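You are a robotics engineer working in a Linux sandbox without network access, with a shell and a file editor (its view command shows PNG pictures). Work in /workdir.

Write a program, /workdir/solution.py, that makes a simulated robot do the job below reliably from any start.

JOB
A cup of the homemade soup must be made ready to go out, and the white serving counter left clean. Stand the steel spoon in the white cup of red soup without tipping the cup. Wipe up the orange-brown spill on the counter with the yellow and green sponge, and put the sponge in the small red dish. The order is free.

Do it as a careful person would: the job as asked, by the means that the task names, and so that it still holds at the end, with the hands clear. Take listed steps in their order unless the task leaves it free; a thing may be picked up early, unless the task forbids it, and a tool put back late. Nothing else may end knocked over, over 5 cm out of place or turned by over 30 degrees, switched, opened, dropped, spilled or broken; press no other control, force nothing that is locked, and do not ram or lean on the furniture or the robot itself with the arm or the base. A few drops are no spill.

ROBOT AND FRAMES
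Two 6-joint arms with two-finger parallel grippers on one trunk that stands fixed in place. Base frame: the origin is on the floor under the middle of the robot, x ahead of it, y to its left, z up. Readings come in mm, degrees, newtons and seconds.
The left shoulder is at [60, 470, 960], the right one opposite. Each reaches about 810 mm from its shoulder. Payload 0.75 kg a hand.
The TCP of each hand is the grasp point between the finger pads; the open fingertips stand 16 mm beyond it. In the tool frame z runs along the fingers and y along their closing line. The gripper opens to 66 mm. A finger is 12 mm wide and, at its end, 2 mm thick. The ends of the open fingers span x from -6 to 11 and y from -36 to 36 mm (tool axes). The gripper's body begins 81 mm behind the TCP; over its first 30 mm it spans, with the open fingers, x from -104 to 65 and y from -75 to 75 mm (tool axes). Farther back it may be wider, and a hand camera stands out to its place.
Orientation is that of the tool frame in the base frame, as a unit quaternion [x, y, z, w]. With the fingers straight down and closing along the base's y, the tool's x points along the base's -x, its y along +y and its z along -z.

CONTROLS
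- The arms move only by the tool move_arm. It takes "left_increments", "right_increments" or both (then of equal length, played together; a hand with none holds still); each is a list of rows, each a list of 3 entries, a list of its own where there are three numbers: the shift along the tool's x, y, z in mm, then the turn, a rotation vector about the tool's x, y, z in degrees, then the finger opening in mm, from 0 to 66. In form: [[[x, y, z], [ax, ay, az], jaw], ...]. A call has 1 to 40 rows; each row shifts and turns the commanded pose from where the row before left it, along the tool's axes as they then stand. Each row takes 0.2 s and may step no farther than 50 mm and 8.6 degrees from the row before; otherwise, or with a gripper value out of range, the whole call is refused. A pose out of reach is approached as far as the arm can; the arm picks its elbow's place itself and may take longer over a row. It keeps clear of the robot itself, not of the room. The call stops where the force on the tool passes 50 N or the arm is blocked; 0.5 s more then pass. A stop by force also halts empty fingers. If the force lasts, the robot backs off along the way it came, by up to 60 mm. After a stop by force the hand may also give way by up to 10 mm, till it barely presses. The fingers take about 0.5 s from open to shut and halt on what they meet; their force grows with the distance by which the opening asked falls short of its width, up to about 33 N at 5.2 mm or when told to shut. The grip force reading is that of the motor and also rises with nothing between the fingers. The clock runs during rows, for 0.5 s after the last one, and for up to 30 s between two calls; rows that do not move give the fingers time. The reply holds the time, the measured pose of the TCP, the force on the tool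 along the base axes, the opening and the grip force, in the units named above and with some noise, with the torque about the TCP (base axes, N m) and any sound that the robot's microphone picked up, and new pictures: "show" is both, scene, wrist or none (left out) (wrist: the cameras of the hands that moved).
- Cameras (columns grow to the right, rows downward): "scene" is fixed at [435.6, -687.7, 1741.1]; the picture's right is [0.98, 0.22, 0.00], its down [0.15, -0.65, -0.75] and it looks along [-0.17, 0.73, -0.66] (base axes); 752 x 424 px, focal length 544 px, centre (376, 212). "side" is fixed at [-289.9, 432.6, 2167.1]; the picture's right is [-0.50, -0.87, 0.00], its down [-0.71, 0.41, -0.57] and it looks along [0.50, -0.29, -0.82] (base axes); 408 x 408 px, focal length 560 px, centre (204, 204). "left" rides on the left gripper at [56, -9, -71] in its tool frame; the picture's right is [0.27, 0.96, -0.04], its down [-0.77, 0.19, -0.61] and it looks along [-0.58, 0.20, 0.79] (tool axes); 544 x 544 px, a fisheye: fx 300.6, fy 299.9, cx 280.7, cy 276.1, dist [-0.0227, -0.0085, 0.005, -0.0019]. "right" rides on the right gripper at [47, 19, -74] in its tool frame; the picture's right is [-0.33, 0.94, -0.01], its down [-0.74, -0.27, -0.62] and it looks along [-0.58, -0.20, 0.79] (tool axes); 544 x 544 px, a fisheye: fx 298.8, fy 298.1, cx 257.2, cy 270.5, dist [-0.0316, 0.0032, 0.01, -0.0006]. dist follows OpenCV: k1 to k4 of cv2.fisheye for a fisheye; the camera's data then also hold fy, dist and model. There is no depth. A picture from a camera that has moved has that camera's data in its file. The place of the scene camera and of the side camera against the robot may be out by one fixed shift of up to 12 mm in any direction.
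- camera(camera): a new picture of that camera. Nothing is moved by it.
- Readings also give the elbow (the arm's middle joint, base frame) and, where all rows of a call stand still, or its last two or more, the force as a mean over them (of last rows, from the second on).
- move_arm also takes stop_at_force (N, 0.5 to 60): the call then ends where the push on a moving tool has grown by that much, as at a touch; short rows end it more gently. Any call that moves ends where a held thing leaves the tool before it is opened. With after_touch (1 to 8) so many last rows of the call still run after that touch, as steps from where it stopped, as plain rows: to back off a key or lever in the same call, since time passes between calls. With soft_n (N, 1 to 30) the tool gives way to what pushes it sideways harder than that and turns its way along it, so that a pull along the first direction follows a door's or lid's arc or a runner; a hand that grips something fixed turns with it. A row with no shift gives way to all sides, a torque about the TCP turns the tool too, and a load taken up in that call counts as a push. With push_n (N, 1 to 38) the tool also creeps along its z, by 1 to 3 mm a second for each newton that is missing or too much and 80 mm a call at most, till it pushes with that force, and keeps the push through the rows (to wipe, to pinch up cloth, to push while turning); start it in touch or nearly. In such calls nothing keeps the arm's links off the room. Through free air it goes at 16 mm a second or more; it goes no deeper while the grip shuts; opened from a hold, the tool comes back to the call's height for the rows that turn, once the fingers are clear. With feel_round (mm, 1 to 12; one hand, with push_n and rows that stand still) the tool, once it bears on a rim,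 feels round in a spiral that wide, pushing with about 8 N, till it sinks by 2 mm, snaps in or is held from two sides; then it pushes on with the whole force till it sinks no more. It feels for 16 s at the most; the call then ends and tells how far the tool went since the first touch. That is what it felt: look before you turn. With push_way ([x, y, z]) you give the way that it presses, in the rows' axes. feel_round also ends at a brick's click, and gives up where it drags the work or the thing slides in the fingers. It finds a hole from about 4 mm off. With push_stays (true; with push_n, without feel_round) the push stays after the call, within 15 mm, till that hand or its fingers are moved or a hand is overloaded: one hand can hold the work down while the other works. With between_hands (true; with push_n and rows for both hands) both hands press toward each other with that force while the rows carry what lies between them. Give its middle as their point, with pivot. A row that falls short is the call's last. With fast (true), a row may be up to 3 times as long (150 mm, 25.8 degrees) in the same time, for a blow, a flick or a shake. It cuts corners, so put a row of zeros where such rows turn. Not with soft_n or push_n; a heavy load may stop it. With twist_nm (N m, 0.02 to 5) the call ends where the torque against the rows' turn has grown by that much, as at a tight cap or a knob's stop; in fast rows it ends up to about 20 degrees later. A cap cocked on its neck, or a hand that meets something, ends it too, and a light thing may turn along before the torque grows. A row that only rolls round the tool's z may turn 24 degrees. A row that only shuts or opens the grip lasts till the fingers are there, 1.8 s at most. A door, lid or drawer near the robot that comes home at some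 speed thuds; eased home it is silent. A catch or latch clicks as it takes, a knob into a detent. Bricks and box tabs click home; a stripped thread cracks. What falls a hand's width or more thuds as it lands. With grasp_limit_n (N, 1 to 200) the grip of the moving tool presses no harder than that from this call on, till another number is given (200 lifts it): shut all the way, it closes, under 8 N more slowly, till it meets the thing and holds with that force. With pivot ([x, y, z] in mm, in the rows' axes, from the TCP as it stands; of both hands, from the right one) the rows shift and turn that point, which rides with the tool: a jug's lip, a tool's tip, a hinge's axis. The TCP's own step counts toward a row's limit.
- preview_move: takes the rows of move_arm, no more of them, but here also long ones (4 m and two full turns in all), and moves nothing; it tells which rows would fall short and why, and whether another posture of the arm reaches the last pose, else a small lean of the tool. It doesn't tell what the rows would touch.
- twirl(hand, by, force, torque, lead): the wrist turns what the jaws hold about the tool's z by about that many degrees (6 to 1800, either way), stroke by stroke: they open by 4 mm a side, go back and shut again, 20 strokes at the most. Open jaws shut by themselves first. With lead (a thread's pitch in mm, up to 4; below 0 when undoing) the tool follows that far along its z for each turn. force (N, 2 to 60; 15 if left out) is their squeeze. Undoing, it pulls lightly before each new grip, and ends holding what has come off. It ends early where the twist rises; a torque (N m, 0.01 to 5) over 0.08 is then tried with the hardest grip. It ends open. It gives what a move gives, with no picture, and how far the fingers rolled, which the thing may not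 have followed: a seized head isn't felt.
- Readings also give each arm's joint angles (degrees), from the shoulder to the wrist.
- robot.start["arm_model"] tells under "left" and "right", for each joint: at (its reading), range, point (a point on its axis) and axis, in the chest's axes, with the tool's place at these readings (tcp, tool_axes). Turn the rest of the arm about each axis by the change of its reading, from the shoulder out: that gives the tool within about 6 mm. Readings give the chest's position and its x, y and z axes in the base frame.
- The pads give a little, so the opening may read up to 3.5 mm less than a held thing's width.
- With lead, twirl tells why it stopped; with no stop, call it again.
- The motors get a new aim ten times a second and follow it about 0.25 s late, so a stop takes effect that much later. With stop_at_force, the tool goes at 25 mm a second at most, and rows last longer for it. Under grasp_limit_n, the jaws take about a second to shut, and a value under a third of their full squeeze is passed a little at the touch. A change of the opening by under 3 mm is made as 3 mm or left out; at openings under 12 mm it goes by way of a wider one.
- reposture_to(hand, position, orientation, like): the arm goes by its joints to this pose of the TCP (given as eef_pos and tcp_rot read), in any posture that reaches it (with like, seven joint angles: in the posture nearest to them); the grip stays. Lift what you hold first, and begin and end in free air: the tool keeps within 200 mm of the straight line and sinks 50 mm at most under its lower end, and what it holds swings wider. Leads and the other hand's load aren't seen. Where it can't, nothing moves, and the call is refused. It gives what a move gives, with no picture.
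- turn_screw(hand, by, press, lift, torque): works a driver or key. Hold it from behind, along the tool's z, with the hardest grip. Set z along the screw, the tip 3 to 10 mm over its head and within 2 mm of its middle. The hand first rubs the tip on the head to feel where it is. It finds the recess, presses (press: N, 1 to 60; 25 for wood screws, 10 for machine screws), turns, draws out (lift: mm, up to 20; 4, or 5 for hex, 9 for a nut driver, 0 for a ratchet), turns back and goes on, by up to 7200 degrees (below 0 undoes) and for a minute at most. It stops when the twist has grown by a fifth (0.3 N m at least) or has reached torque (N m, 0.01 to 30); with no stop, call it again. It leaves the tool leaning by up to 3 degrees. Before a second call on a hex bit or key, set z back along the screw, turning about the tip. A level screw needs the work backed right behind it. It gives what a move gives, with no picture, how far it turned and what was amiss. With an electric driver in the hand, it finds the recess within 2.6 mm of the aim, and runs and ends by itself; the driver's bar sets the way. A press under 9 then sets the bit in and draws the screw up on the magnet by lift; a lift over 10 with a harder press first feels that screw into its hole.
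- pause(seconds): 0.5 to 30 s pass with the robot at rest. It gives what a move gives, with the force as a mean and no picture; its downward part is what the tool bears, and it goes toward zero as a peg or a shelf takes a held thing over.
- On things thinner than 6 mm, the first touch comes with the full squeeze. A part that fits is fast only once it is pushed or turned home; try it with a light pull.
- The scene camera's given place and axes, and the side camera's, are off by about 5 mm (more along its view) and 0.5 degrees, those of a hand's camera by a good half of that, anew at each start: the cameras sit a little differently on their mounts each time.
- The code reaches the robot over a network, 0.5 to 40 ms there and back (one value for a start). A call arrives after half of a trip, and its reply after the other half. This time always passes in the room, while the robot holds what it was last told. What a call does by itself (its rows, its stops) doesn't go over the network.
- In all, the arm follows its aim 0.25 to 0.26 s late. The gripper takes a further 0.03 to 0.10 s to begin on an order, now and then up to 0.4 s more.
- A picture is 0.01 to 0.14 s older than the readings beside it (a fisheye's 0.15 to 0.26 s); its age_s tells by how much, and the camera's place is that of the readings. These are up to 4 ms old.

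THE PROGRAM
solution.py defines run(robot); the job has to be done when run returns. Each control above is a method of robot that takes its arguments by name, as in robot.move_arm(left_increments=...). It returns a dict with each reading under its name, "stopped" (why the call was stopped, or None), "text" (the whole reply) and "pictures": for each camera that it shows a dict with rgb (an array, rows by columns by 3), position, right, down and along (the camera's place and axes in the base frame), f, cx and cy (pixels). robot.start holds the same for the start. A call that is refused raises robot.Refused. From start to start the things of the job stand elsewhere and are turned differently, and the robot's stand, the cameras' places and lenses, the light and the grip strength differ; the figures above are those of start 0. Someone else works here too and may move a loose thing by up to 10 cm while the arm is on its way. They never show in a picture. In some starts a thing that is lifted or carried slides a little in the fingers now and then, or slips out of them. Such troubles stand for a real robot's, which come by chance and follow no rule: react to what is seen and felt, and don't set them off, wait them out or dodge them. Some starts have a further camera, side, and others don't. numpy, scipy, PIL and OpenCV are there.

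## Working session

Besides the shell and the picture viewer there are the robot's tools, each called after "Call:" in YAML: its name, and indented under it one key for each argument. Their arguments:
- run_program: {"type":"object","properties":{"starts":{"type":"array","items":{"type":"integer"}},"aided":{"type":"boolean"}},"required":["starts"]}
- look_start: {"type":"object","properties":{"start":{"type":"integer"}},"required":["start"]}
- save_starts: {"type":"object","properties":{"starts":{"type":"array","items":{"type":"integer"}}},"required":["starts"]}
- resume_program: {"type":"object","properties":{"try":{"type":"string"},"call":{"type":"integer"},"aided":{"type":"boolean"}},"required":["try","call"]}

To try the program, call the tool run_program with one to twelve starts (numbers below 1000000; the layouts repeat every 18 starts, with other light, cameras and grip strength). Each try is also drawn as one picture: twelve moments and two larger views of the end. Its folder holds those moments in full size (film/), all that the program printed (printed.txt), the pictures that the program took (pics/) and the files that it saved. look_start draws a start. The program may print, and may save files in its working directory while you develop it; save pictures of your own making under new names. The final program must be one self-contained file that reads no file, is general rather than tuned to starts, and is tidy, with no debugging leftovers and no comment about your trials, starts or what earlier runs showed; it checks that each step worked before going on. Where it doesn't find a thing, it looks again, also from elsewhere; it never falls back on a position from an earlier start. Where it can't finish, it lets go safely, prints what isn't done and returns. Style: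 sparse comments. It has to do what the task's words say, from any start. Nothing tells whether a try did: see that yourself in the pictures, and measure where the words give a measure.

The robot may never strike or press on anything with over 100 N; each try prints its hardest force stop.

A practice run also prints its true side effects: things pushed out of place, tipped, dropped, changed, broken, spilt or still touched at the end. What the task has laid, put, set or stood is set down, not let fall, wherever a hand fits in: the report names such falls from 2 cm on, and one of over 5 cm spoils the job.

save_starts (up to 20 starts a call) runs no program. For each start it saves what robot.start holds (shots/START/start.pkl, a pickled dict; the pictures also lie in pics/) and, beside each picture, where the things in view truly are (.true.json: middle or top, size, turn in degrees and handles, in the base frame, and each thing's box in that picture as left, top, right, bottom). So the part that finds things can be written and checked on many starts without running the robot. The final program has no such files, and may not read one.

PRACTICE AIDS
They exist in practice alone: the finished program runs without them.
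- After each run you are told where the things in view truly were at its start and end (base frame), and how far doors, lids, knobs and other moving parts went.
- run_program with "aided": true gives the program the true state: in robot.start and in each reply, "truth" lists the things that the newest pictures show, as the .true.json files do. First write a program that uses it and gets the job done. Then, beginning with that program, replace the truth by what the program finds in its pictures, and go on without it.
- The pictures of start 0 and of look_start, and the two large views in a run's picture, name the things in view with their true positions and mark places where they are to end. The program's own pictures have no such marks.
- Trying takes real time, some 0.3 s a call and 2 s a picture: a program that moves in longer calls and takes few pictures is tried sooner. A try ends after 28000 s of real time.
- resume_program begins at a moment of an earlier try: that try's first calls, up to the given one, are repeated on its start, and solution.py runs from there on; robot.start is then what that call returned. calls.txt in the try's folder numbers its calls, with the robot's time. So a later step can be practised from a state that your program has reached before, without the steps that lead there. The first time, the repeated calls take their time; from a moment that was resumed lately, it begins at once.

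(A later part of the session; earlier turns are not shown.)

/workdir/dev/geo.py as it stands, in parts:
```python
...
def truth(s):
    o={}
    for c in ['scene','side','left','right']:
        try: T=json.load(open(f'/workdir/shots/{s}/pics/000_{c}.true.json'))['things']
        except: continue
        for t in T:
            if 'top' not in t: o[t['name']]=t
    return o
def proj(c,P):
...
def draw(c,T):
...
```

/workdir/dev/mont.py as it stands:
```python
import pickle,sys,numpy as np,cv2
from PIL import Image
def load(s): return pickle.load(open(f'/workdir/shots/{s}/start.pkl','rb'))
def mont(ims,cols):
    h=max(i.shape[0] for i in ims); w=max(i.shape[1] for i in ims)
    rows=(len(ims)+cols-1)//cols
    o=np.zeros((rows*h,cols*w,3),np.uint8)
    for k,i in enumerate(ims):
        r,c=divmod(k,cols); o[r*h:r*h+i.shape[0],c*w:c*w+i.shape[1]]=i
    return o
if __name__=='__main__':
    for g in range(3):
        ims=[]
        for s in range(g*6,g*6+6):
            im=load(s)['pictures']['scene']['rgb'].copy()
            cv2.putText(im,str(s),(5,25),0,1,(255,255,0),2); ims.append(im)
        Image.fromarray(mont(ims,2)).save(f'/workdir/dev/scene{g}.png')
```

Call:
run_program:
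  starts: [0]
  aided: true

```text
start 0: the program ran to its end; ended at 84 s after 93 calls; force stops 0; side effects: sponge was laid on the spill, not wiped over it; picture: runs/002_start0/film.png
truly, at the start (base frame, mm): soup spoon middle [335.0, -139.0, 959.0], turned 79.0 degrees; soup cup top [502.0, -61.0, 956.0], turned 32.0 degrees; sponge middle [348.0, 212.0, 966.0]; sponge dish top [378.0, 403.0, 954.0], turned -54.0 degrees; red sponge dish middle [378.0, 403.0, 957.0], turned -54.0 degrees; soup cup middle [502.0, -61.0, 984.0], turned 32.0 degrees
truly, at the end (base frame, mm): soup spoon middle [335.0, -139.0, 959.0], turned 79.0 degrees; sponge middle [348.0, 212.0, 966.0]; sponge dish top [378.0, 403.0, 954.0], turned -54.0 degrees; red sponge dish middle [378.0, 403.0, 957.0], turned -54.0 degrees; soup cup middle [502.0, -61.0, 984.0], turned 32.0 degrees
.3 208.  967.9] e=[0.3 0.  3.9] er=[-0.3 -0.3 -0.1] F=[-16.8  10.2  -2.7] o=0.0 gf=24.2 
z+3      t=76.0 p=[472.9 209.3 968.2] e=[-1.1  1.3  1.2] er=[-0.   0.1 -0.1] F=[-17.9  11.7  -6.2] o=0.0 gf=25.2 
z+3      t=76.8 p=[472.6 209.3 970.1] e=[-1.4  1.3  0.1] er=[-0.   0.2 -0.1] F=[-17.2  11.   -5.5] o=0.0 gf=24.5 
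z+3      t=77.5 p=[473.  209.2 972.8] e=[-1.   1.2 -0.2] er=[-0.   0.2 -0.1] F=[-17.1  10.8  -6.1] o=0.0 gf=24.3 
z+3      t=78.3 p=[473.2 209.4 976.4] e=[-0.8  1.4  0.4] er=[-0.   0.2 -0.1] F=[-17.6  11.   -6.2] o=0.0 gf=23.6 
z+3      t=79.0 p=[473.5 209.1 978.7] e=[-0.5  1.1 -0.3] er=[-0.   0.2 -0.1] F=[-18.   11.3  -6.2] o=0.0 gf=23.7 
z+3      t=79.8 p=[473.2 209.1 980.4] e=[-0.8  1.1 -1.6] er=[ 0.1  0.3 -0.1] F=[-16.3   9.4  -7. ] o=0.0 gf=24.0 
up       t=80.5 p=[ 472.7  209.8 1006.9] e=[-1.3  1.8 -5.1] er=[ 0.3  0.7 -0. ] F=[-12.8   8.8  -7.4] o=0.0 gf=24.1 
guard    t=81.8 p=[ 473.   209.6 1007.1] e=[-1.   1.6 65.1] er=[ 0.3  0.6 -0. ] F=[-14.8   9.1  -8.2] o=0.0 gf=23.8 stopped in row 3 (left hand): the force on the tool changed by as much as was asked; the commanded pose now lies on the row's line, as far along as the tool got
clock: 81.8
left_eef_pos: [473.0, 209.6, 1007.1]
left_tcp_rot: [0.0, 1.0, 0.003, -0.005]
left_wrist_force: [-14.8, 9.1, -8.2]
left_torque: [-0.18, -0.32, -0.02]
left_opening: 0.0
left_finger_force: 23.8
left_joint angles: [32.2, 27.3, 0.0, 61.2, 0.1, 92.1, 32.1]
left_elbow: [221.1, 367.9, 1198.9]
right_eef_pos: [300.2, -470.1, 1157.8]
right_tcp_rot: [0.003, 1.0, 0.0, -0.004]
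right_wrist_force: [-0.4, 1.0, -2.3]
right_torque: [-0.1, -0.31, -0.04]
right_opening: 66.0
right_finger_force: 0.1
right_joint angles: [0.0, -19.3, 0.0, 90.9, 0.0, 108.9, 0.2]
right_elbow: [16.9, -470.1, 1262.9]
left joints allow a turn about the tool's z of: [200.0, -140.0]
chest position: [0.0, -0.2, 959.9]
chest axes: [[1.0, 0.0, 0.0], [0.0, 1.0, 0.0], [0.0, 0.0, 1.0]]
stopped in row 3 (left hand): the force on the tool changed by as much as was asked; the commanded pose now lies on the row's line, as far along as the tool got
zero     t=82.5 p=[ 473.2  209.5 1007.9] e=[-0.8  1.5 65.9] er=[ 0.2  0.5 -0. ] F=[-16.6   9.9  -8.3] o=0.0 gf=24.0 
zero     t=83.3 p=[ 473.2  209.5 1007.9] e=[-0.8  1.5 65.9] er=[ 0.2  0.5 -0. ] F=[-15.3   9.7  -8.3] o=0.0 gf=24.6 
up       t=84.2 p=[ 474.1  209.  1061.8] e=[ 0.1  1.  69.8] er=[-0.1  0.1 -0. ] F=[-21.1  14.  -11.6] o=0.0 gf=24.9 
dict_keys(['stopped', 'text', 'taken', 'truth', 'pictures']) taken
```

```bash
cd /workdir; ls runs/002_start0 runs/002_start0/pics | head -30; grep -E "^(zero|v|over|y|x|z|touch|up|guard)" runs/002_start0/printed.txt | cut -c1-118 | sed 's/  */ /g' | head -82
```

```text
runs/002_start0:
calls.txt
film
film.png
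log.pkl
pics
printed.txt
solution.py

runs/002_start0/pics:
000_left.json
000_left.png
000_right.json
000_right.png
000_scene.json
000_scene.png
000_side.json
000_side.png
004_left.json
004_left.png
005_left.json
005_left.png
007_left.json
007_left.png
008_left.json
008_left.png
009_left.json
009_left.png
010_left.json
010_left.png
zero t=0.8 p=[ 335.5 306.5 1142.8] e=[-0.1 0. 0. ] er=[-0. 0.1 0. ] F=[-1.9 1.1 -2.8] o=66.0 gf=0.1 
zero t=1.5 p=[ 335.5 306.5 1142.8] e=[-0.1 0. 0. ] er=[-0. 0.1 0. ] F=[-2.1 1.2 -3.5] o=66.0 gf=0.2 
zero t=2.3 p=[ 335.5 306.5 1142.8] e=[-0.1 0. 0. ] er=[-0. 0.1 0. ] F=[-2.4 1.2 -3.1] o=66.0 gf=0.1 
v t=3.6 p=[ 347.5 216.1 1151.7] e=[-0.5 4.1 1.7] er=[ 0. 0. -0.1] F=[-12.5 12. -14. ] o=66.0 gf=0.1 
v t=5.2 p=[ 347.9 215.3 1152.3] e=[-0.1 3.3 2.3] er=[ 0. -0.1 -0.1] F=[-12.6 12.4 -13.5] o=33.0 gf=0.1 
v t=6.8 p=[ 347.4 214.8 1152.2] e=[-0.6 2.8 2.2] er=[ 0. -0.1 -0.2] F=[-6.8 5.6 -6. ] o=0.0 gf=25.7 
v t=7.7 p=[ 292.2 209. 1144.3] e=[ 4.2 -3. -5.7] er=[ 1.1 0.8 -0.1] F=[ 12.3 -12.6 11.5] o=65.3 gf=0.0 
v t=8.9 p=[ 288.1 288.8 1145.6] e=[ 0.1 -3.2 -4.4] er=[0.8 0.7 0. ] F=[10.3 -8.8 11.2] o=65.3 gf=0.1 
v t=10.0 p=[ 289.1 292.2 1066.6] e=[ 1.1 0.2 -3.4] er=[0.7 0.7 0. ] F=[ 10.8 -10.2 6. ] o=65.3 gf=0.2 
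v t=11.5 p=[ 344.4 214.9 1068.5] e=[-3.6 2.9 -1.5] er=[ 0. -0.1 -0. ] F=[-11.6 10.5 -9.1] o=65.3 gf=0.0 
v t=13.5 p=[ 345.9 213. 1070.3] e=[-2.1 1. 0.3] er=[ 0.1 -0. 0.3] F=[-12.5 11. -9.8] o=65.3 gf=0.1 
v t=15.4 p=[ 346. 213.2 1071.3] e=[-2. 1.2 1.3] er=[0.2 0.1 0.2] F=[-11.8 10.4 -9.6] o=65.3 gf=0.1 
v t=20.0 p=[ 347.2 213.5 1071.1] e=[-0.8 1.5 1.1] er=[ 0. -0.1 -0.3] F=[-7. 6.5 -4. ] o=65.3 gf=0.1 
v t=21.9 p=[ 347. 213.7 1071.1] e=[-1. 1.7 1.1] er=[ 0.2 0. -0.4] F=[-9.9 8.4 -7.8] o=65.3 gf=0.0 
over t=25.1 p=[ 476. 212.2 1050.2] e=[-2. 0.2 0.2] er=[0.1 0.3 0.3] F=[-21.4 12.3 -11.7] o=0.0 gf=23.6 
over t=26.1 p=[479.3 210.8 999.9] e=[ 1.3 -1.2 -0.1] er=[ 0.3 0.6 -0.1] F=[10.3 -7.4 6.3] o=0.0 gf=24.4 
y+1 t=26.8 p=[479.5 212.3 997.5] e=[ 1.5 -0.7 -2.5] er=[ 0.5 0.8 -0. ] F=[12.4 -7.4 5.1] o=0.0 gf=24.2 
y+1 t=27.6 p=[478.7 213.1 994.9] e=[ 0.7 -0.9 -5.1] er=[ 0.5 1. -0. ] F=[14.2 -9.4 5.4] o=0.0 gf=24.3 
y+1 t=28.3 p=[479.1 213.3 994.8] e=[ 1.1 -1.7 -5.2] er=[ 0.5 1. -0. ] F=[13.9 -9.5 5.9] o=0.0 gf=23.9 
y+1 t=29.1 p=[479.3 214.2 993.9] e=[ 1.3 -1.8 -6.1] er=[ 0.5 1.1 -0.1] F=[ 15.3 -10.5 6.1] o=0.0 gf=23.9 
y+1 t=29.8 p=[478.8 214.9 991.4] e=[ 0.8 -2.1 -8.6] er=[ 0.7 1.3 -0.1] F=[ 17.3 -11.9 5.2] o=0.0 gf=23.7 
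y+1 t=30.6 p=[479. 216.1 990.7] e=[ 1. -1.9 -9.3] er=[ 0.7 1.3 -0.1] F=[ 17.7 -10.6 5.3] o=0.0 gf=23.8 
y+1 t=31.3 p=[479.4 216.8 990.8] e=[ 1.4 -2.2 -9.2] er=[ 0.7 1.3 -0.1] F=[ 18.3 -11.6 5.7] o=0.0 gf=24.4 
y+1 t=32.1 p=[479.2 217.8 988.4] e=[ 1.2 -2.2 -11.6] er=[ 0.8 1.5 -0.1] F=[ 19.7 -11.8 4.8] o=0.0 gf=23.6 
y-1 t=32.9 p=[479.3 218.2 988.1] e=[ 1.3 -0.8 -11.9] er=[ 0.8 1.6 -0.1] F=[ 20. -11.7 5. ] o=0.0 gf=24.0 
y-1 t=33.6 p=[479.3 218.2 988.1] e=[ 1.3 0.2 -11.9] er=[ 0.8 1.6 -0.1] F=[ 8.9 -5.8 -0.4] o=0.0 gf=23.9 
y-1 t=34.4 p=[479.3 218.2 988.1] e=[ 1.3 1.2 -11.9] er=[ 0.8 1.6 -0.1] F=[ 1.5 0.1 -4.1] o=0.0 gf=24.4 
y-1 t=35.1 p=[478.9 217.4 989.5] e=[ 0.9 1.4 -10.5] er=[ 0.8 1.5 -0.1] F=[-8. 5.7 -9. ] o=0.0 gf=23.8 
y-1 t=35.9 p=[478.9 216.4 990.8] e=[ 0.9 1.4 -9.2] er=[ 0.7 1.4 -0.1] F=[-9.1 5.7 -7.1] o=0.0 gf=24.2 
y-1 t=36.6 p=[478.9 215.3 991.3] e=[ 0.9 1.3 -8.7] er=[ 0.7 1.3 -0.1] F=[-9.7 6.6 -7.5] o=0.0 gf=24.1 
y-1 t=37.4 p=[478.1 214.1 991.4] e=[ 0.1 1.1 -8.6] er=[ 0.7 1.3 -0.1] F=[-7.9 4.5 -7. ] o=0.0 gf=24.3 
y-1 t=38.1 p=[478. 213.2 992.6] e=[ 0. 1.2 -7.4] er=[ 0.7 1.3 -0.1] F=[-11.2 6.8 -7.6] o=0.0 gf=24.2 
y-1 t=38.9 p=[478.3 212.3 993.7] e=[ 0.3 1.3 -6.3] er=[ 0.5 1. -0.1] F=[-12.3 7.8 -8. ] o=0.0 gf=24.5 
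y-1 t=39.6 p=[478.5 211.4 995.3] e=[ 0.5 1.4 -4.7] er=[ 0.5 0.9 -0.1] F=[-13.6 8.6 -6.9] o=0.0 gf=24.3 
y-1 t=40.4 p=[478. 211. 995.8] e=[ 0. 2. -4.2] er=[ 0.3 0.8 -0.1] F=[-13.5 8.6 -7.1] o=0.0 gf=24.0 
y-1 t=41.1 p=[477.8 210.4 995.8] e=[-0.2 2.4 -4.2] er=[ 0.3 0.8 -0.1] F=[-13.7 8.9 -6.9] o=0.0 gf=24.6 
x+1 t=41.9 p=[478.6 209.6 999.2] e=[-0.4 1.6 -0.8] er=[ 0.2 0.5 -0.1] F=[-16.2 11.2 -8.1] o=0.0 gf=23.7 
x+1 t=42.6 p=[ 479.3 209.3 1000.6] e=[-0.7 1.3 0.6] er=[ 0.1 0.5 -0.1] F=[-18.8 11.9 -7.1] o=0.0 gf=24.0 
x+1 t=43.4 p=[ 479.7 209. 1001.2] e=[-1.3 1. 1.2] er=[ 0.1 0.3 -0.1] F=[-19.2 12.8 -7.6] o=0.0 gf=24.1 
x+1 t=44.2 p=[ 480.5 208.6 1000.9] e=[-1.5 0.6 0.9] er=[ 0.1 0.3 -0.1] F=[-19.7 12.8 -7.5] o=0.0 gf=24.3 
x+1 t=45.0 p=[ 481.5 208. 1001.1] e=[-1.5 0. 1.1] er=[ 0.1 0.3 -0.1] F=[-18.8 10.8 -6.8] o=0.0 gf=24.4 
x+1 t=45.8 p=[ 482.4 208. 1000.6] e=[-1.6 0. 0.6] er=[ 0.1 0.3 -0. ] F=[-20.9 12. -8.7] o=0.0 gf=24.4 
x+1 t=46.5 p=[ 483.3 207.8 1000.9] e=[-1.7 -0.2 0.9] er=[ 0.1 0.3 -0. ] F=[-21.2 11.7 -8.4] o=0.0 gf=24.1 
x+1 t=47.3 p=[ 484.4 207.5 1001. ] e=[-1.6 -0.5 1. ] er=[ 0.1 0.3 -0. ] F=[-21.6 12.2 -8.3] o=0.0 gf=24.2 
x-1 t=48.0 p=[ 484.6 207.5 1000.9] e=[-0.4 -0.5 0.9] er=[ 0.1 0.3 -0. ] F=[-15.3 8.1 -5.1] o=0.0 gf=24.2 
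x-1 t=48.8 p=[ 484.6 207.6 1000.8] e=[ 0.6 -0.4 0.8] er=[ 0.1 0.3 -0. ] F=[ 3.6 -2.5 4.5] o=0.0 gf=24.1 
x-1 t=49.5 p=[ 484.4 208.2 1000. ] e=[1.4 0.2 0. ] er=[ 0.1 0.3 -0. ] F=[ 9.6 -5. 6.3] o=0.0 gf=23.3 
x-1 t=50.3 p=[483.3 208.7 997.1] e=[ 1.3 0.7 -2.9] er=[ 0.3 0.7 -0. ] F=[13.1 -7.8 6.3] o=0.0 gf=24.6 
x-1 t=51.0 p=[483.4 208.6 996.3] e=[ 2.4 0.6 -3.7] er=[ 0.3 0.7 -0. ] F=[13.2 -8. 6.7] o=0.0 gf=24.3 
x-1 t=51.8 p=[482.4 208.4 994.9] e=[ 2.4 0.4 -5.1] er=[ 0.5 0.8 -0. ] F=[15.7 -8.2 6.6] o=0.0 gf=24.1 
x-1 t=52.6 p=[481.5 209.1 991.9] e=[ 2.5 1.1 -8.1] er=[ 0.6 1.1 -0. ] F=[ 17.2 -10.3 6. ] o=0.0 gf=23.4 
x-1 t=53.3 p=[480.9 208.3 991.2] e=[ 2.9 0.3 -8.8] er=[ 0.6 1.3 -0. ] F=[ 18.3 -10.3 6.5] o=0.0 gf=24.1 
x-1 t=54.1 p=[479.2 207.8 988.6] e=[ 2.2 -0.2 -11.4] er=[ 0.8 1.4 -0. ] F=[ 21.1 -12. 5.6] o=0.0 gf=24.0 
x-1 t=54.8 p=[478.6 207.2 986.9] e=[ 2.6 -0.8 -13.1] er=[ 0.8 1.5 -0. ] F=[ 20.6 -12.6 3.8] o=0.0 gf=24.4 
x-1 t=55.6 p=[477.8 207.6 985.4] e=[ 2.8 -0.4 -14.6] er=[ 0.9 1.7 -0. ] F=[ 22.9 -13.8 5. ] o=0.0 gf=24.2 
x-1 t=56.3 p=[476.9 208.1 985.3] e=[ 2.9 0.1 -14.7] er=[ 1. 1.7 -0. ] F=[ 23.4 -14.1 5. ] o=0.0 gf=24.2 
z-3 t=57.1 p=[476. 207.6 981.7] e=[ 2. -0.4 -15.3] er=[ 0.9 1.7 -0. ] F=[ 22.1 -13.8 4.5] o=0.0 gf=23.8 
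z-3 t=57.9 p=[475.4 208.1 979.4] e=[ 1.4 0.1 -14.6] er=[ 1. 1.7 -0. ] F=[ 18.4 -11.6 2.1] o=0.0 gf=24.5 
z-3 t=58.6 p=[475.9 207.8 977.6] e=[ 1.9 -0.2 -13.4] er=[ 0.9 1.6 -0. ] F=[ 22.4 -12.5 4.5] o=0.0 gf=23.9 
z-3 t=59.4 p=[475.2 208.1 974.4] e=[ 1.2 0.1 -13.6] er=[ 0.9 1.7 -0. ] F=[ 17. -10.1 1.7] o=0.0 gf=24.8 
z-3 t=60.1 p=[475. 208. 971.2] e=[ 1. 0. -13.8] er=[ 0.9 1.6 -0. ] F=[ 20.7 -13.3 4.1] o=0.0 gf=24.1 
z-3 t=60.9 p=[475.3 207.7 969.5] e=[ 1.3 -0.3 -12.5] er=[ 0.8 1.5 -0. ] F=[ 20.4 -13.3 3.6] o=0.0 gf=23.6 
z-3 t=61.6 p=[475.1 207.9 967.8] e=[ 1.1 -0.1 -11.2] er=[ 0.8 1.4 -0.1] F=[ 21. -13.1 5.8] o=0.0 gf=24.0 
z-3 t=62.4 p=[475. 208. 967.8] e=[ 1. 0. -8.2] er=[ 0.6 1.1 -0.1] F=[ 20. -13.2 6.7] o=0.0 gf=23.9 
z-3 t=63.1 p=[475. 207.9 967.8] e=[ 1. -0.1 -5.2] er=[ 0.5 0.9 -0.1] F=[ 18.5 -10. 8.4] o=0.0 gf=23.3 
z-3 t=63.9 p=[474.9 208. 967.8] e=[ 0.9 0. -2.2] er=[ 0.2 0.5 -0.1] F=[ 17. -10.4 11. ] o=0.0 gf=23.9 
z-3 t=64.7 p=[474.8 208.1 967.8] e=[0.8 0.1 0.8] er=[ 0.1 0.2 -0.1] F=[15.8 -9.4 12.1] o=0.0 gf=24.2 
z-3 t=65.4 p=[474.8 208.1 967.7] e=[0.8 0.1 3.7] er=[-0. 0.1 -0.1] F=[12.7 -7.8 14.5] o=0.0 gf=24.2 
z-3 t=66.2 p=[474.8 208.1 967.7] e=[0.8 0.1 6.7] er=[-0.2 -0.2 -0.1] F=[11.9 -7.2 16.7] o=0.0 gf=23.9 
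z-3 t=66.9 p=[474.7 208.2 967.7] e=[0.7 0.2 9.7] er=[-0.5 -0.5 -0.1] F=[11.3 -7.5 18. ] o=0.0 gf=23.8 
z-3 t=67.7 p=[474.8 208.1 967.7] e=[ 0.8 0.1 12.7] er=[-0.5 -0.6 -0.1] F=[ 7.6 -4.1 20.7] o=0.0 gf=24.2 
z-3 t=68.4 p=[474.8 208.1 967.7] e=[ 0.8 0.1 15.7] er=[-0.5 -0.8 -0.1] F=[ 6.2 -3.5 22.5] o=0.0 gf=24.5 
z-3 t=69.2 p=[474.7 208.2 967.7] e=[ 0.7 0.2 18.7] er=[-0.7 -1. -0.1] F=[ 5. -3.1 24.2] o=0.0 gf=24.8 
z-3 t=69.9 p=[474.7 208.2 967.6] e=[ 0.7 0.2 21.6] er=[-0.8 -1.3 -0.1] F=[ 3.4 -2.5 27.1] o=0.0 gf=23.5 
touch t=70.7 p=[474.7 208.2 967.6] e=[ 0.7 0.2 21.6] er=[-0.8 -1.3 -0.1] F=[ 4.2 -1.9 27. ] o=0.0 gf=24.3 
z+3 t=71.5 p=[474.7 208.2 967.6] e=[ 0.7 0.2 18.6] er=[-0.8 -1.3 -0.1] F=[-6.4 4.5 20.1] o=0.0 gf=24.1 
z+3 t=72.2 p=[474.6 208.3 967.7] e=[ 0.6 0.3 15.7] er=[-0.8 -1.1 -0.1] F=[-7.9 6.4 14.7] o=0.0 gf=24.1 
z+3 t=73.0 p=[474.3 208.1 967.8] e=[ 0.3 0.1 12.8] er=[-0.7 -1.1 -0.1] F=[-16. 9.9 4.6] o=0.0 gf=24.2 
z+3 t=73.8 p=[474.3 208. 967.8] e=[0.3 0. 9.8] er=[-0.6 -0.8 -0.1] F=[-16. 9.6 2.9] o=0.0 gf=23.7 
z+3 t=74.5 p=[474.3 208. 967.9] e=[0.3 0. 6.9] er=[-0.5 -0.6 -0.1] F=[-16.5 10.2 -0.4] o=0.0 gf=23.8 
z+3 t=75.3 p=[474.3 208. 967.9] e=[0.3 0. 3.9] er=[-0.3 -0.3 -0.1] F=[-16.8 10.2 -2.7] o=0.0 gf=24.2 
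z+3 t=76.0 p=[472.9 209.3 968.2] e=[-1.1 1.3 1.2] er=[-0. 0.1 -0.1] F=[-17.9 11.7 -6.2] o=0.0 gf=25.2 
```

```bash
cd /workdir/dev; cat > kin.py <<'E'
import numpy as np
from scipy.spatial.transform import Rotation as Rot
L1,L2,L3,OFF=305.85,300.,199.7,11.23
def fk(name,q):
    s=-1 if name=='left' else 1
    a,b,c,d,e,f=q[0]*s,q[1],q[2],q[3]*s,q[4],q[5]*s
    E=lambda ax,v: Rot.from_euler(ax,v,degrees=True).as_matrix()
    R1=E('ZY',[a,b+OFF]);R2=E('ZY',[a,b+c]);R=R2@E('ZYZ',[d,e,f])
    return np.array([60,-s*470,960.])+R1[:,2]*L1+R2[:,2]*L2+R[:,2]*L3,R
def ik(name,p,R):
    s=-1 if name=='left' else 1
    w=p-R[:,2]*L3-np.array([60,-s*470,960.]); D=np.linalg.norm(w)
    if D>L1+L2: return None
    a=np.degrees(np.arctan2(w[1],w[0])); t=np.degrees(np.arccos(w[2]/D))
    u=t-np.degrees(np.arccos((L1**2+D*D-L2**2)/(2*L1*D))); v=t+np.degrees(np.arccos((L2**2+D*D-L1**2)/(2*L2*D)))
    d,e,f=Rot.from_matrix(Rot.from_euler('ZY',[a,v],degrees=True).as_matrix().T@R).as_euler('ZYZ',degrees=True)
    return np.array([a*s,u-OFF,v-u+OFF,d*s,e,f*s])
E
python3 -c "
import pickle,numpy as np
from kin import *
np.set_printoptions(precision=2,suppress=True,linewidth=200)
L=pickle.load(open('../runs/002_start0/log.pkl','rb'))
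prev=None
for i,(tag,r) in enumerate(L[1:]):
    q=np.delete(r['left_joint angles'],2); qm=ik('left',np.array(r['left_eef_pos']),Rot.from_quat(r['left_tcp_rot']).as_matrix())
    qc=ik('left',*r['cmd'])
    if i<17 or i%4==0: print(tag,'dq',q-prev if prev is not None else 0,'err',q-qc,'fk',np.abs(fk('left',q)[0]-r['left_eef_pos']).max().round(1))
    prev=q
" | sed 's/  */ /g'
python3 -c "
import pickle
from geo import *
from PIL import Image
L=pickle.load(open('../runs/002_start0/log.pkl','rb'))
ims=[draw(r['pictures']['left'],truth(0)) for t,r in L[1:] if 'left' in r['pictures']]
Image.fromarray(mont([ims[i] for i in (0,1,2,6,8,11)],3)).save('a.png')
"
```

```text
zero dq 0 err [-0.02 0.06 -0.11 0.06 0.18 -0.1 ] fk 0.2
zero dq [0. 0. 0. 0. 0. 0.] err [-0.02 0.06 -0.11 0.06 0.18 -0.1 ] fk 0.2
zero dq [0. 0. 0. 0. 0. 0.] err [-0.02 0.06 -0.11 0.06 0.18 -0.1 ] fk 0.2
v dq [ 10.8 13.2 -18.1 0. 4.2 10.7] err [-0.36 -0.58 0.42 0. 0.16 -0.56] fk 0.3
v dq [ 0. 0.2 -0.4 0. 0.2 0.1] err [-0.36 -0.38 0.02 0. 0.36 -0.46] fk 0.2
v dq [0.1 0. 0. 0. 0. 0. ] err [-0.26 -0.38 0.02 0. 0.36 -0.46] fk 0.3
v dq [ 6.8 -7.1 10.8 -0.1 -2.4 6.8] err [-0.13 1.61 -0.88 -0.1 0.57 -0.33] fk 0.3
v dq [ -9.8 -11.5 12.7 -0.1 -1.5 -9.8] err [ 0.62 0.8 0.03 -0.2 0.17 0.42] fk 0.2
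v dq [ -0.7 -2.2 17.5 0.1 -15.3 -0.5] err [-0.08 0.84 -0.17 -0.1 0.33 -0.08] fk 0.2
v dq [ 4. 16.8 -19.3 0. 1.5 3.9] err [ 0.04 -0.92 1.48 -0.1 -0.56 -0.06] fk 0.2
v dq [ 0.1 0.6 -1.1 0. 0.6 -44.6] err [ 0.14 -0.32 0.38 -0.1 0.04 0.34] fk 0.2
v dq [ 0. 0. -0.2 0. 0.3 -45.2] err [ 0.14 -0.32 0.18 -0.1 0.34 0.14] fk 0.2
v dq [ -0.2 0. 0. 0. -0.2 134.4] err [-0.06 -0.32 0.18 -0.1 0.14 -0.46] fk 0.2
v dq [ 0. 0. 0. 0. 0. 44.9] err [-0.06 -0.32 0.18 -0.1 0.14 -0.56] fk 0.2
over dq [-10.1 23.6 -30.8 0.2 7.6 -99.3] err [ 0.02 -0.1 0.2 0.1 0.3 0.32] fk 0.3
over dq [ 0. -0.2 9.8 0. -9.4 -0.4] err [ 0.02 0.93 -1.65 0.1 1.31 -0.08] fk 0.7
y+1 dq [-0.2 0. 0.5 0. -0.3 -0.1] err [-0.08 1.06 -1.35 0.1 1.09 -0.08] fk 0.5
y+1 dq [ 0. 0. 0.5 0. -0.2 0. ] err [ 0.12 1.56 -0.96 0.1 0.81 0.02] fk 0.3
y-1 dq [-0.1 -0.1 0.1 0. 0. 0. ] err [-0.08 1.8 -0.76 0.1 0.76 -0.18] fk 0.5
y-1 dq [ 0. 0. -0.2 0. 0.2 0.1] err [-0.29 1.31 -0.46 0.1 0.75 -0.39] fk 0.5
y-1 dq [ 0.1 0. -0.2 0. 0.1 0.1] err [-0.18 0.81 -0.14 0.1 0.53 -0.28] fk 0.4
x+1 dq [ 0. 0. -0.7 0. 0.2 0. ] err [-0.22 0.22 -0.27 0.1 0.55 -0.32] fk 0.5
x+1 dq [ 0. 0.4 -0.6 0. 0.3 0. ] err [ 0.03 -0.02 -0.18 0.1 0.5 -0.07] fk 0.2
x-1 dq [ 0. 0.1 -0.1 0. 0. 0. ] err [ 0.05 0.25 -0.57 0.1 0.62 -0.05] fk 0.1
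x-1 dq [ 0. 0. 0.1 0. -0.2 0. ] err [-0.3 1.1 -1.08 0.1 0.78 -0.3 ] fk 0.4
x-1 dq [ 0.2 0. 0.5 0. -0.2 0.2] err [-0.14 1.83 -0.94 0.1 0.72 -0.24] fk 0.6
z-3 dq [ 0.1 -0.1 0.8 0. -0.7 0.1] err [-0.13 2.14 -0.61 0.1 0.48 -0.23] fk 0.2
z-3 dq [ 0. 0. 0.6 0. -0.6 0. ] err [-0.13 1.95 -0.47 0.1 0.52 -0.23] fk 0.5
z-3 dq [ 0. -0.2 0.2 0. -0.2 0. ] err [-0.13 1.07 -0.86 0.1 0.79 -0.23] fk 0.6
z-3 dq [ 0. -0.3 0.4 0. -0.4 0. ] err [-0.13 -0.22 -1. 0.1 1.02 -0.23] fk 0.4
z-3 dq [ 0. -0.3 0.3 0. -0.5 0. ] err [-0.13 -1.39 -1.4 0.1 1.49 -0.23] fk 0.5
z+3 dq [0. 0. 0. 0. 0.1 0. ] err [-0.13 -1.49 -0.59 0.1 0.68 -0.23] fk 0.3
z+3 dq [ 0. 0.2 -0.3 0. 0.2 0. ] err [-0.13 -0.44 -0.06 0.1 -0.11 -0.23] fk 0.6
z+3 dq [ 0. 0. -0.7 0. 0.6 0. ] err [-0.13 -0.08 0.12 0.1 0.15 -0.23] fk 0.4
guard dq [ 0. 0. -0.1 0. -0.1 0. ] err [ -0.13 -1.04 -10.84 0.1 12.48 -0.23] fk 0.3
```

View /workdir/dev/a.png

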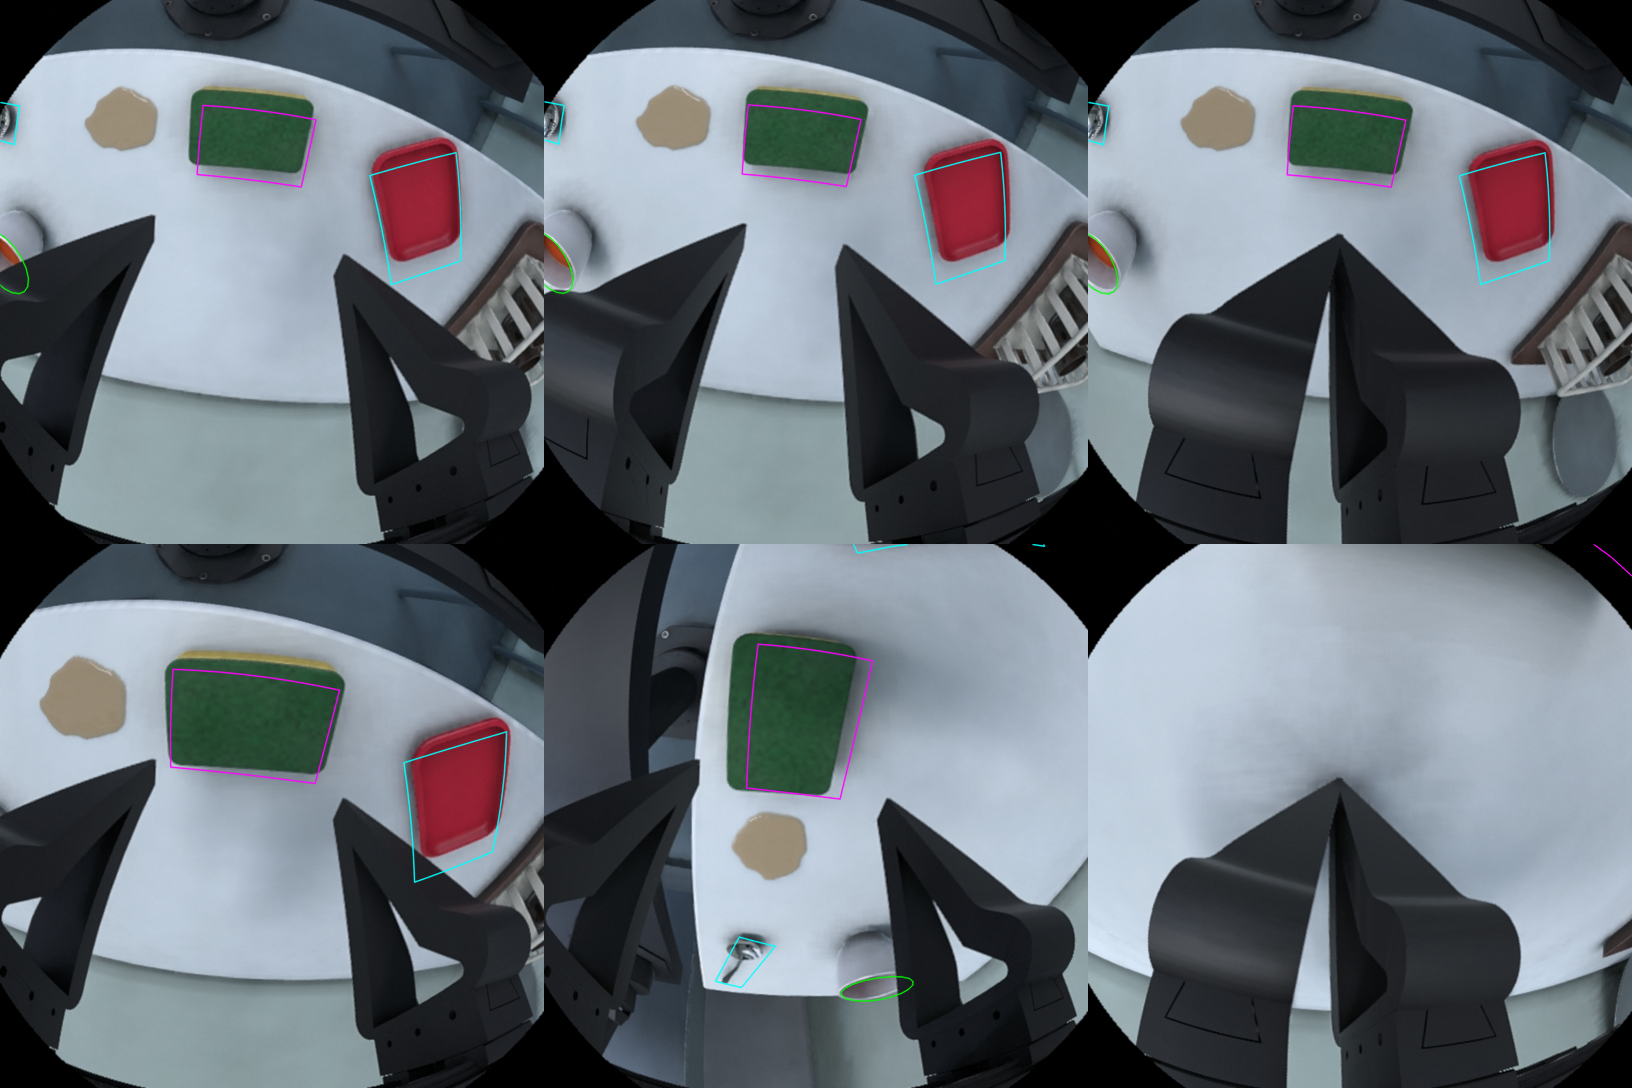

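```bash
cd /workdir/dev; cat > t1.py <<'E'
from geo import *
from scipy.spatial.transform import Rotation as Rot
from PIL import Image
np.set_printoptions(precision=1,suppress=True,linewidth=200)
ims=[];res=[]
def rays(c,uv):
    uv=np.atleast_2d(uv).astype(float)
    x=(uv[:,0]-c['cx'])/c['f']; y=(uv[:,1]-c['cy'])/c['fy']; td=np.hypot(x,y); th=td.copy(); k=c['dist']
    for _ in range(8): th=td/(1+k[0]*th**2+k[1]*th**4+k[2]*th**6+k[3]*th**8)
    return np.c_[x/td*np.sin(th),y/td*np.sin(th),np.cos(th)]@np.array([c['right'],c['down'],c['along']])
for s in range(18):
  for h in ['left','right']:
    d=load(s); c=d['pictures'][h]; p=np.array(d[h+'_eef_pos']); R=Rot.from_quat(d[h+'_tcp_rot']).as_matrix()
    o=R.T@(c['position']-p)
    out=[]
    for sg in (-1,1):
        uv=proj(c,p+R@[6,sg*34,16])[0]; u0,v0=np.round(uv).astype(int)
        w=c['rgb'][v0-30:v0+30,u0-30:u0+30]
        big=cv2.resize(w,None,fx=4,fy=4,interpolation=cv2.INTER_CUBIC)
        g=big.max(2); lo,hi=np.percentile(g,[5,60]); m=g<(lo+hi)/2
        n,lab,st,_=cv2.connectedComponentsWithStats(m.astype(np.uint8)); k=1+np.argmax(st[1:,4]); ys,xs=np.nonzero(lab==k)
        dirn=proj(c,p+R@[6,sg*34,18])[0]-uv
        i=np.argmax(xs*dirn[0]+ys*dirn[1]); ap=np.array([(xs[i]+.5)/4-.5+u0-30,(ys[i]+.5)/4-.5+v0-30])
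        r=R.T@rays(c,ap)[0]; P=o+r*(16-o[2])/r[2]; out.append(P[:2]); ok=hi>150 and ys[i]>3
        out[-1]=out[-1] if ok else out[-1]*np.nan
        cv2.circle(big,(int(xs[i]),int(ys[i])),3,(255,0,0),1)
        for x in (6,-6):
            q=(proj(c,p+R@[x,sg*34,16])[0]-[u0-30,v0-30]+.5)*4; cv2.circle(big,tuple(q.astype(int)),3,(0,255,0),1)
        if h=='left' and s in(0,1,4,5,7,8): ims.append(big)
    if np.isfinite(out).all(): print(s,h,o,R.T@c['along']*10,out,'sep',round(out[1][1]-out[0][1],1)); res.append(np.ravel(out))
print(np.mean(res,0),np.std(res,0))
Image.fromarray(mont(ims,6)).save('a.png')
E
python3 t1.py
```

```text
2 left [ 52.1 -12.3 -71.7] [-6.2  1.7  7.7] [array([  7.3, -34. ]), array([ 7.3, 32.9])] sep 66.9
2 right [ 55.4  12.2 -73.7] [-6. -1.  8.] [array([  9. , -37.9]), array([ 9.1, 34.2])] sep 72.2
6 left [ 52.4  -7.2 -73.1] [-5.9  2.   7.8] [array([  8.1, -30.4]), array([ 8.1, 33.9])] sep 64.3
6 right [ 51.8  11.6 -73.8] [-5.3 -1.8  8.3] [array([  7.9, -36.4]), array([ 8.3, 30.2])] sep 66.6
7 right [ 46.9  11.6 -69.8] [-6.4 -1.6  7.5] [array([  9.8, -37.4]), array([ 9.9, 29.7])] sep 67.1
8 left [ 43.9 -14.6 -71.4] [-6.2  1.9  7.6] [array([  6. , -31.1]), array([ 5.7, 35.5])] sep 66.6
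10 right [ 53.1  12.2 -70.8] [-6.2 -2.   7.6] [array([  4.2, -34.2]), array([ 4.6, 29.9])] sep 64.1
11 left [ 47.1 -12.  -69.6] [-5.2  1.9  8.3] [array([  6.7, -36.1]), array([ 6.5, 31.9])] sep 68.0
13 left [ 49.1  -9.9 -74.6] [-5.6  1.7  8.1] [array([  6.4, -32.5]), array([ 6.3, 36.5])] sep 69.0
14 left [ 46.7 -13.3 -71.5] [-6.2  2.   7.6] [array([ 13. , -35.9]), array([12.4, 35. ])] sep 70.8
14 right [ 53.3  12.8 -73.3] [-5.9 -0.9  8. ] [array([  7.4, -33.2]), array([ 7.6, 33.9])] sep 67.2
16 left [ 51.8 -12.9 -70.4] [-6.1  1.   7.9] [array([  9.3, -33.1]), array([ 8.8, 35.2])] sep 68.3
17 left [ 53.6  -8.9 -74. ] [-5.3  2.   8.3] [array([  7.1, -34.6]), array([ 7. , 35.3])] sep 69.9
[  7.9 -34.4   7.8  33.4] [2.1 2.2 1.9 2.2]
```

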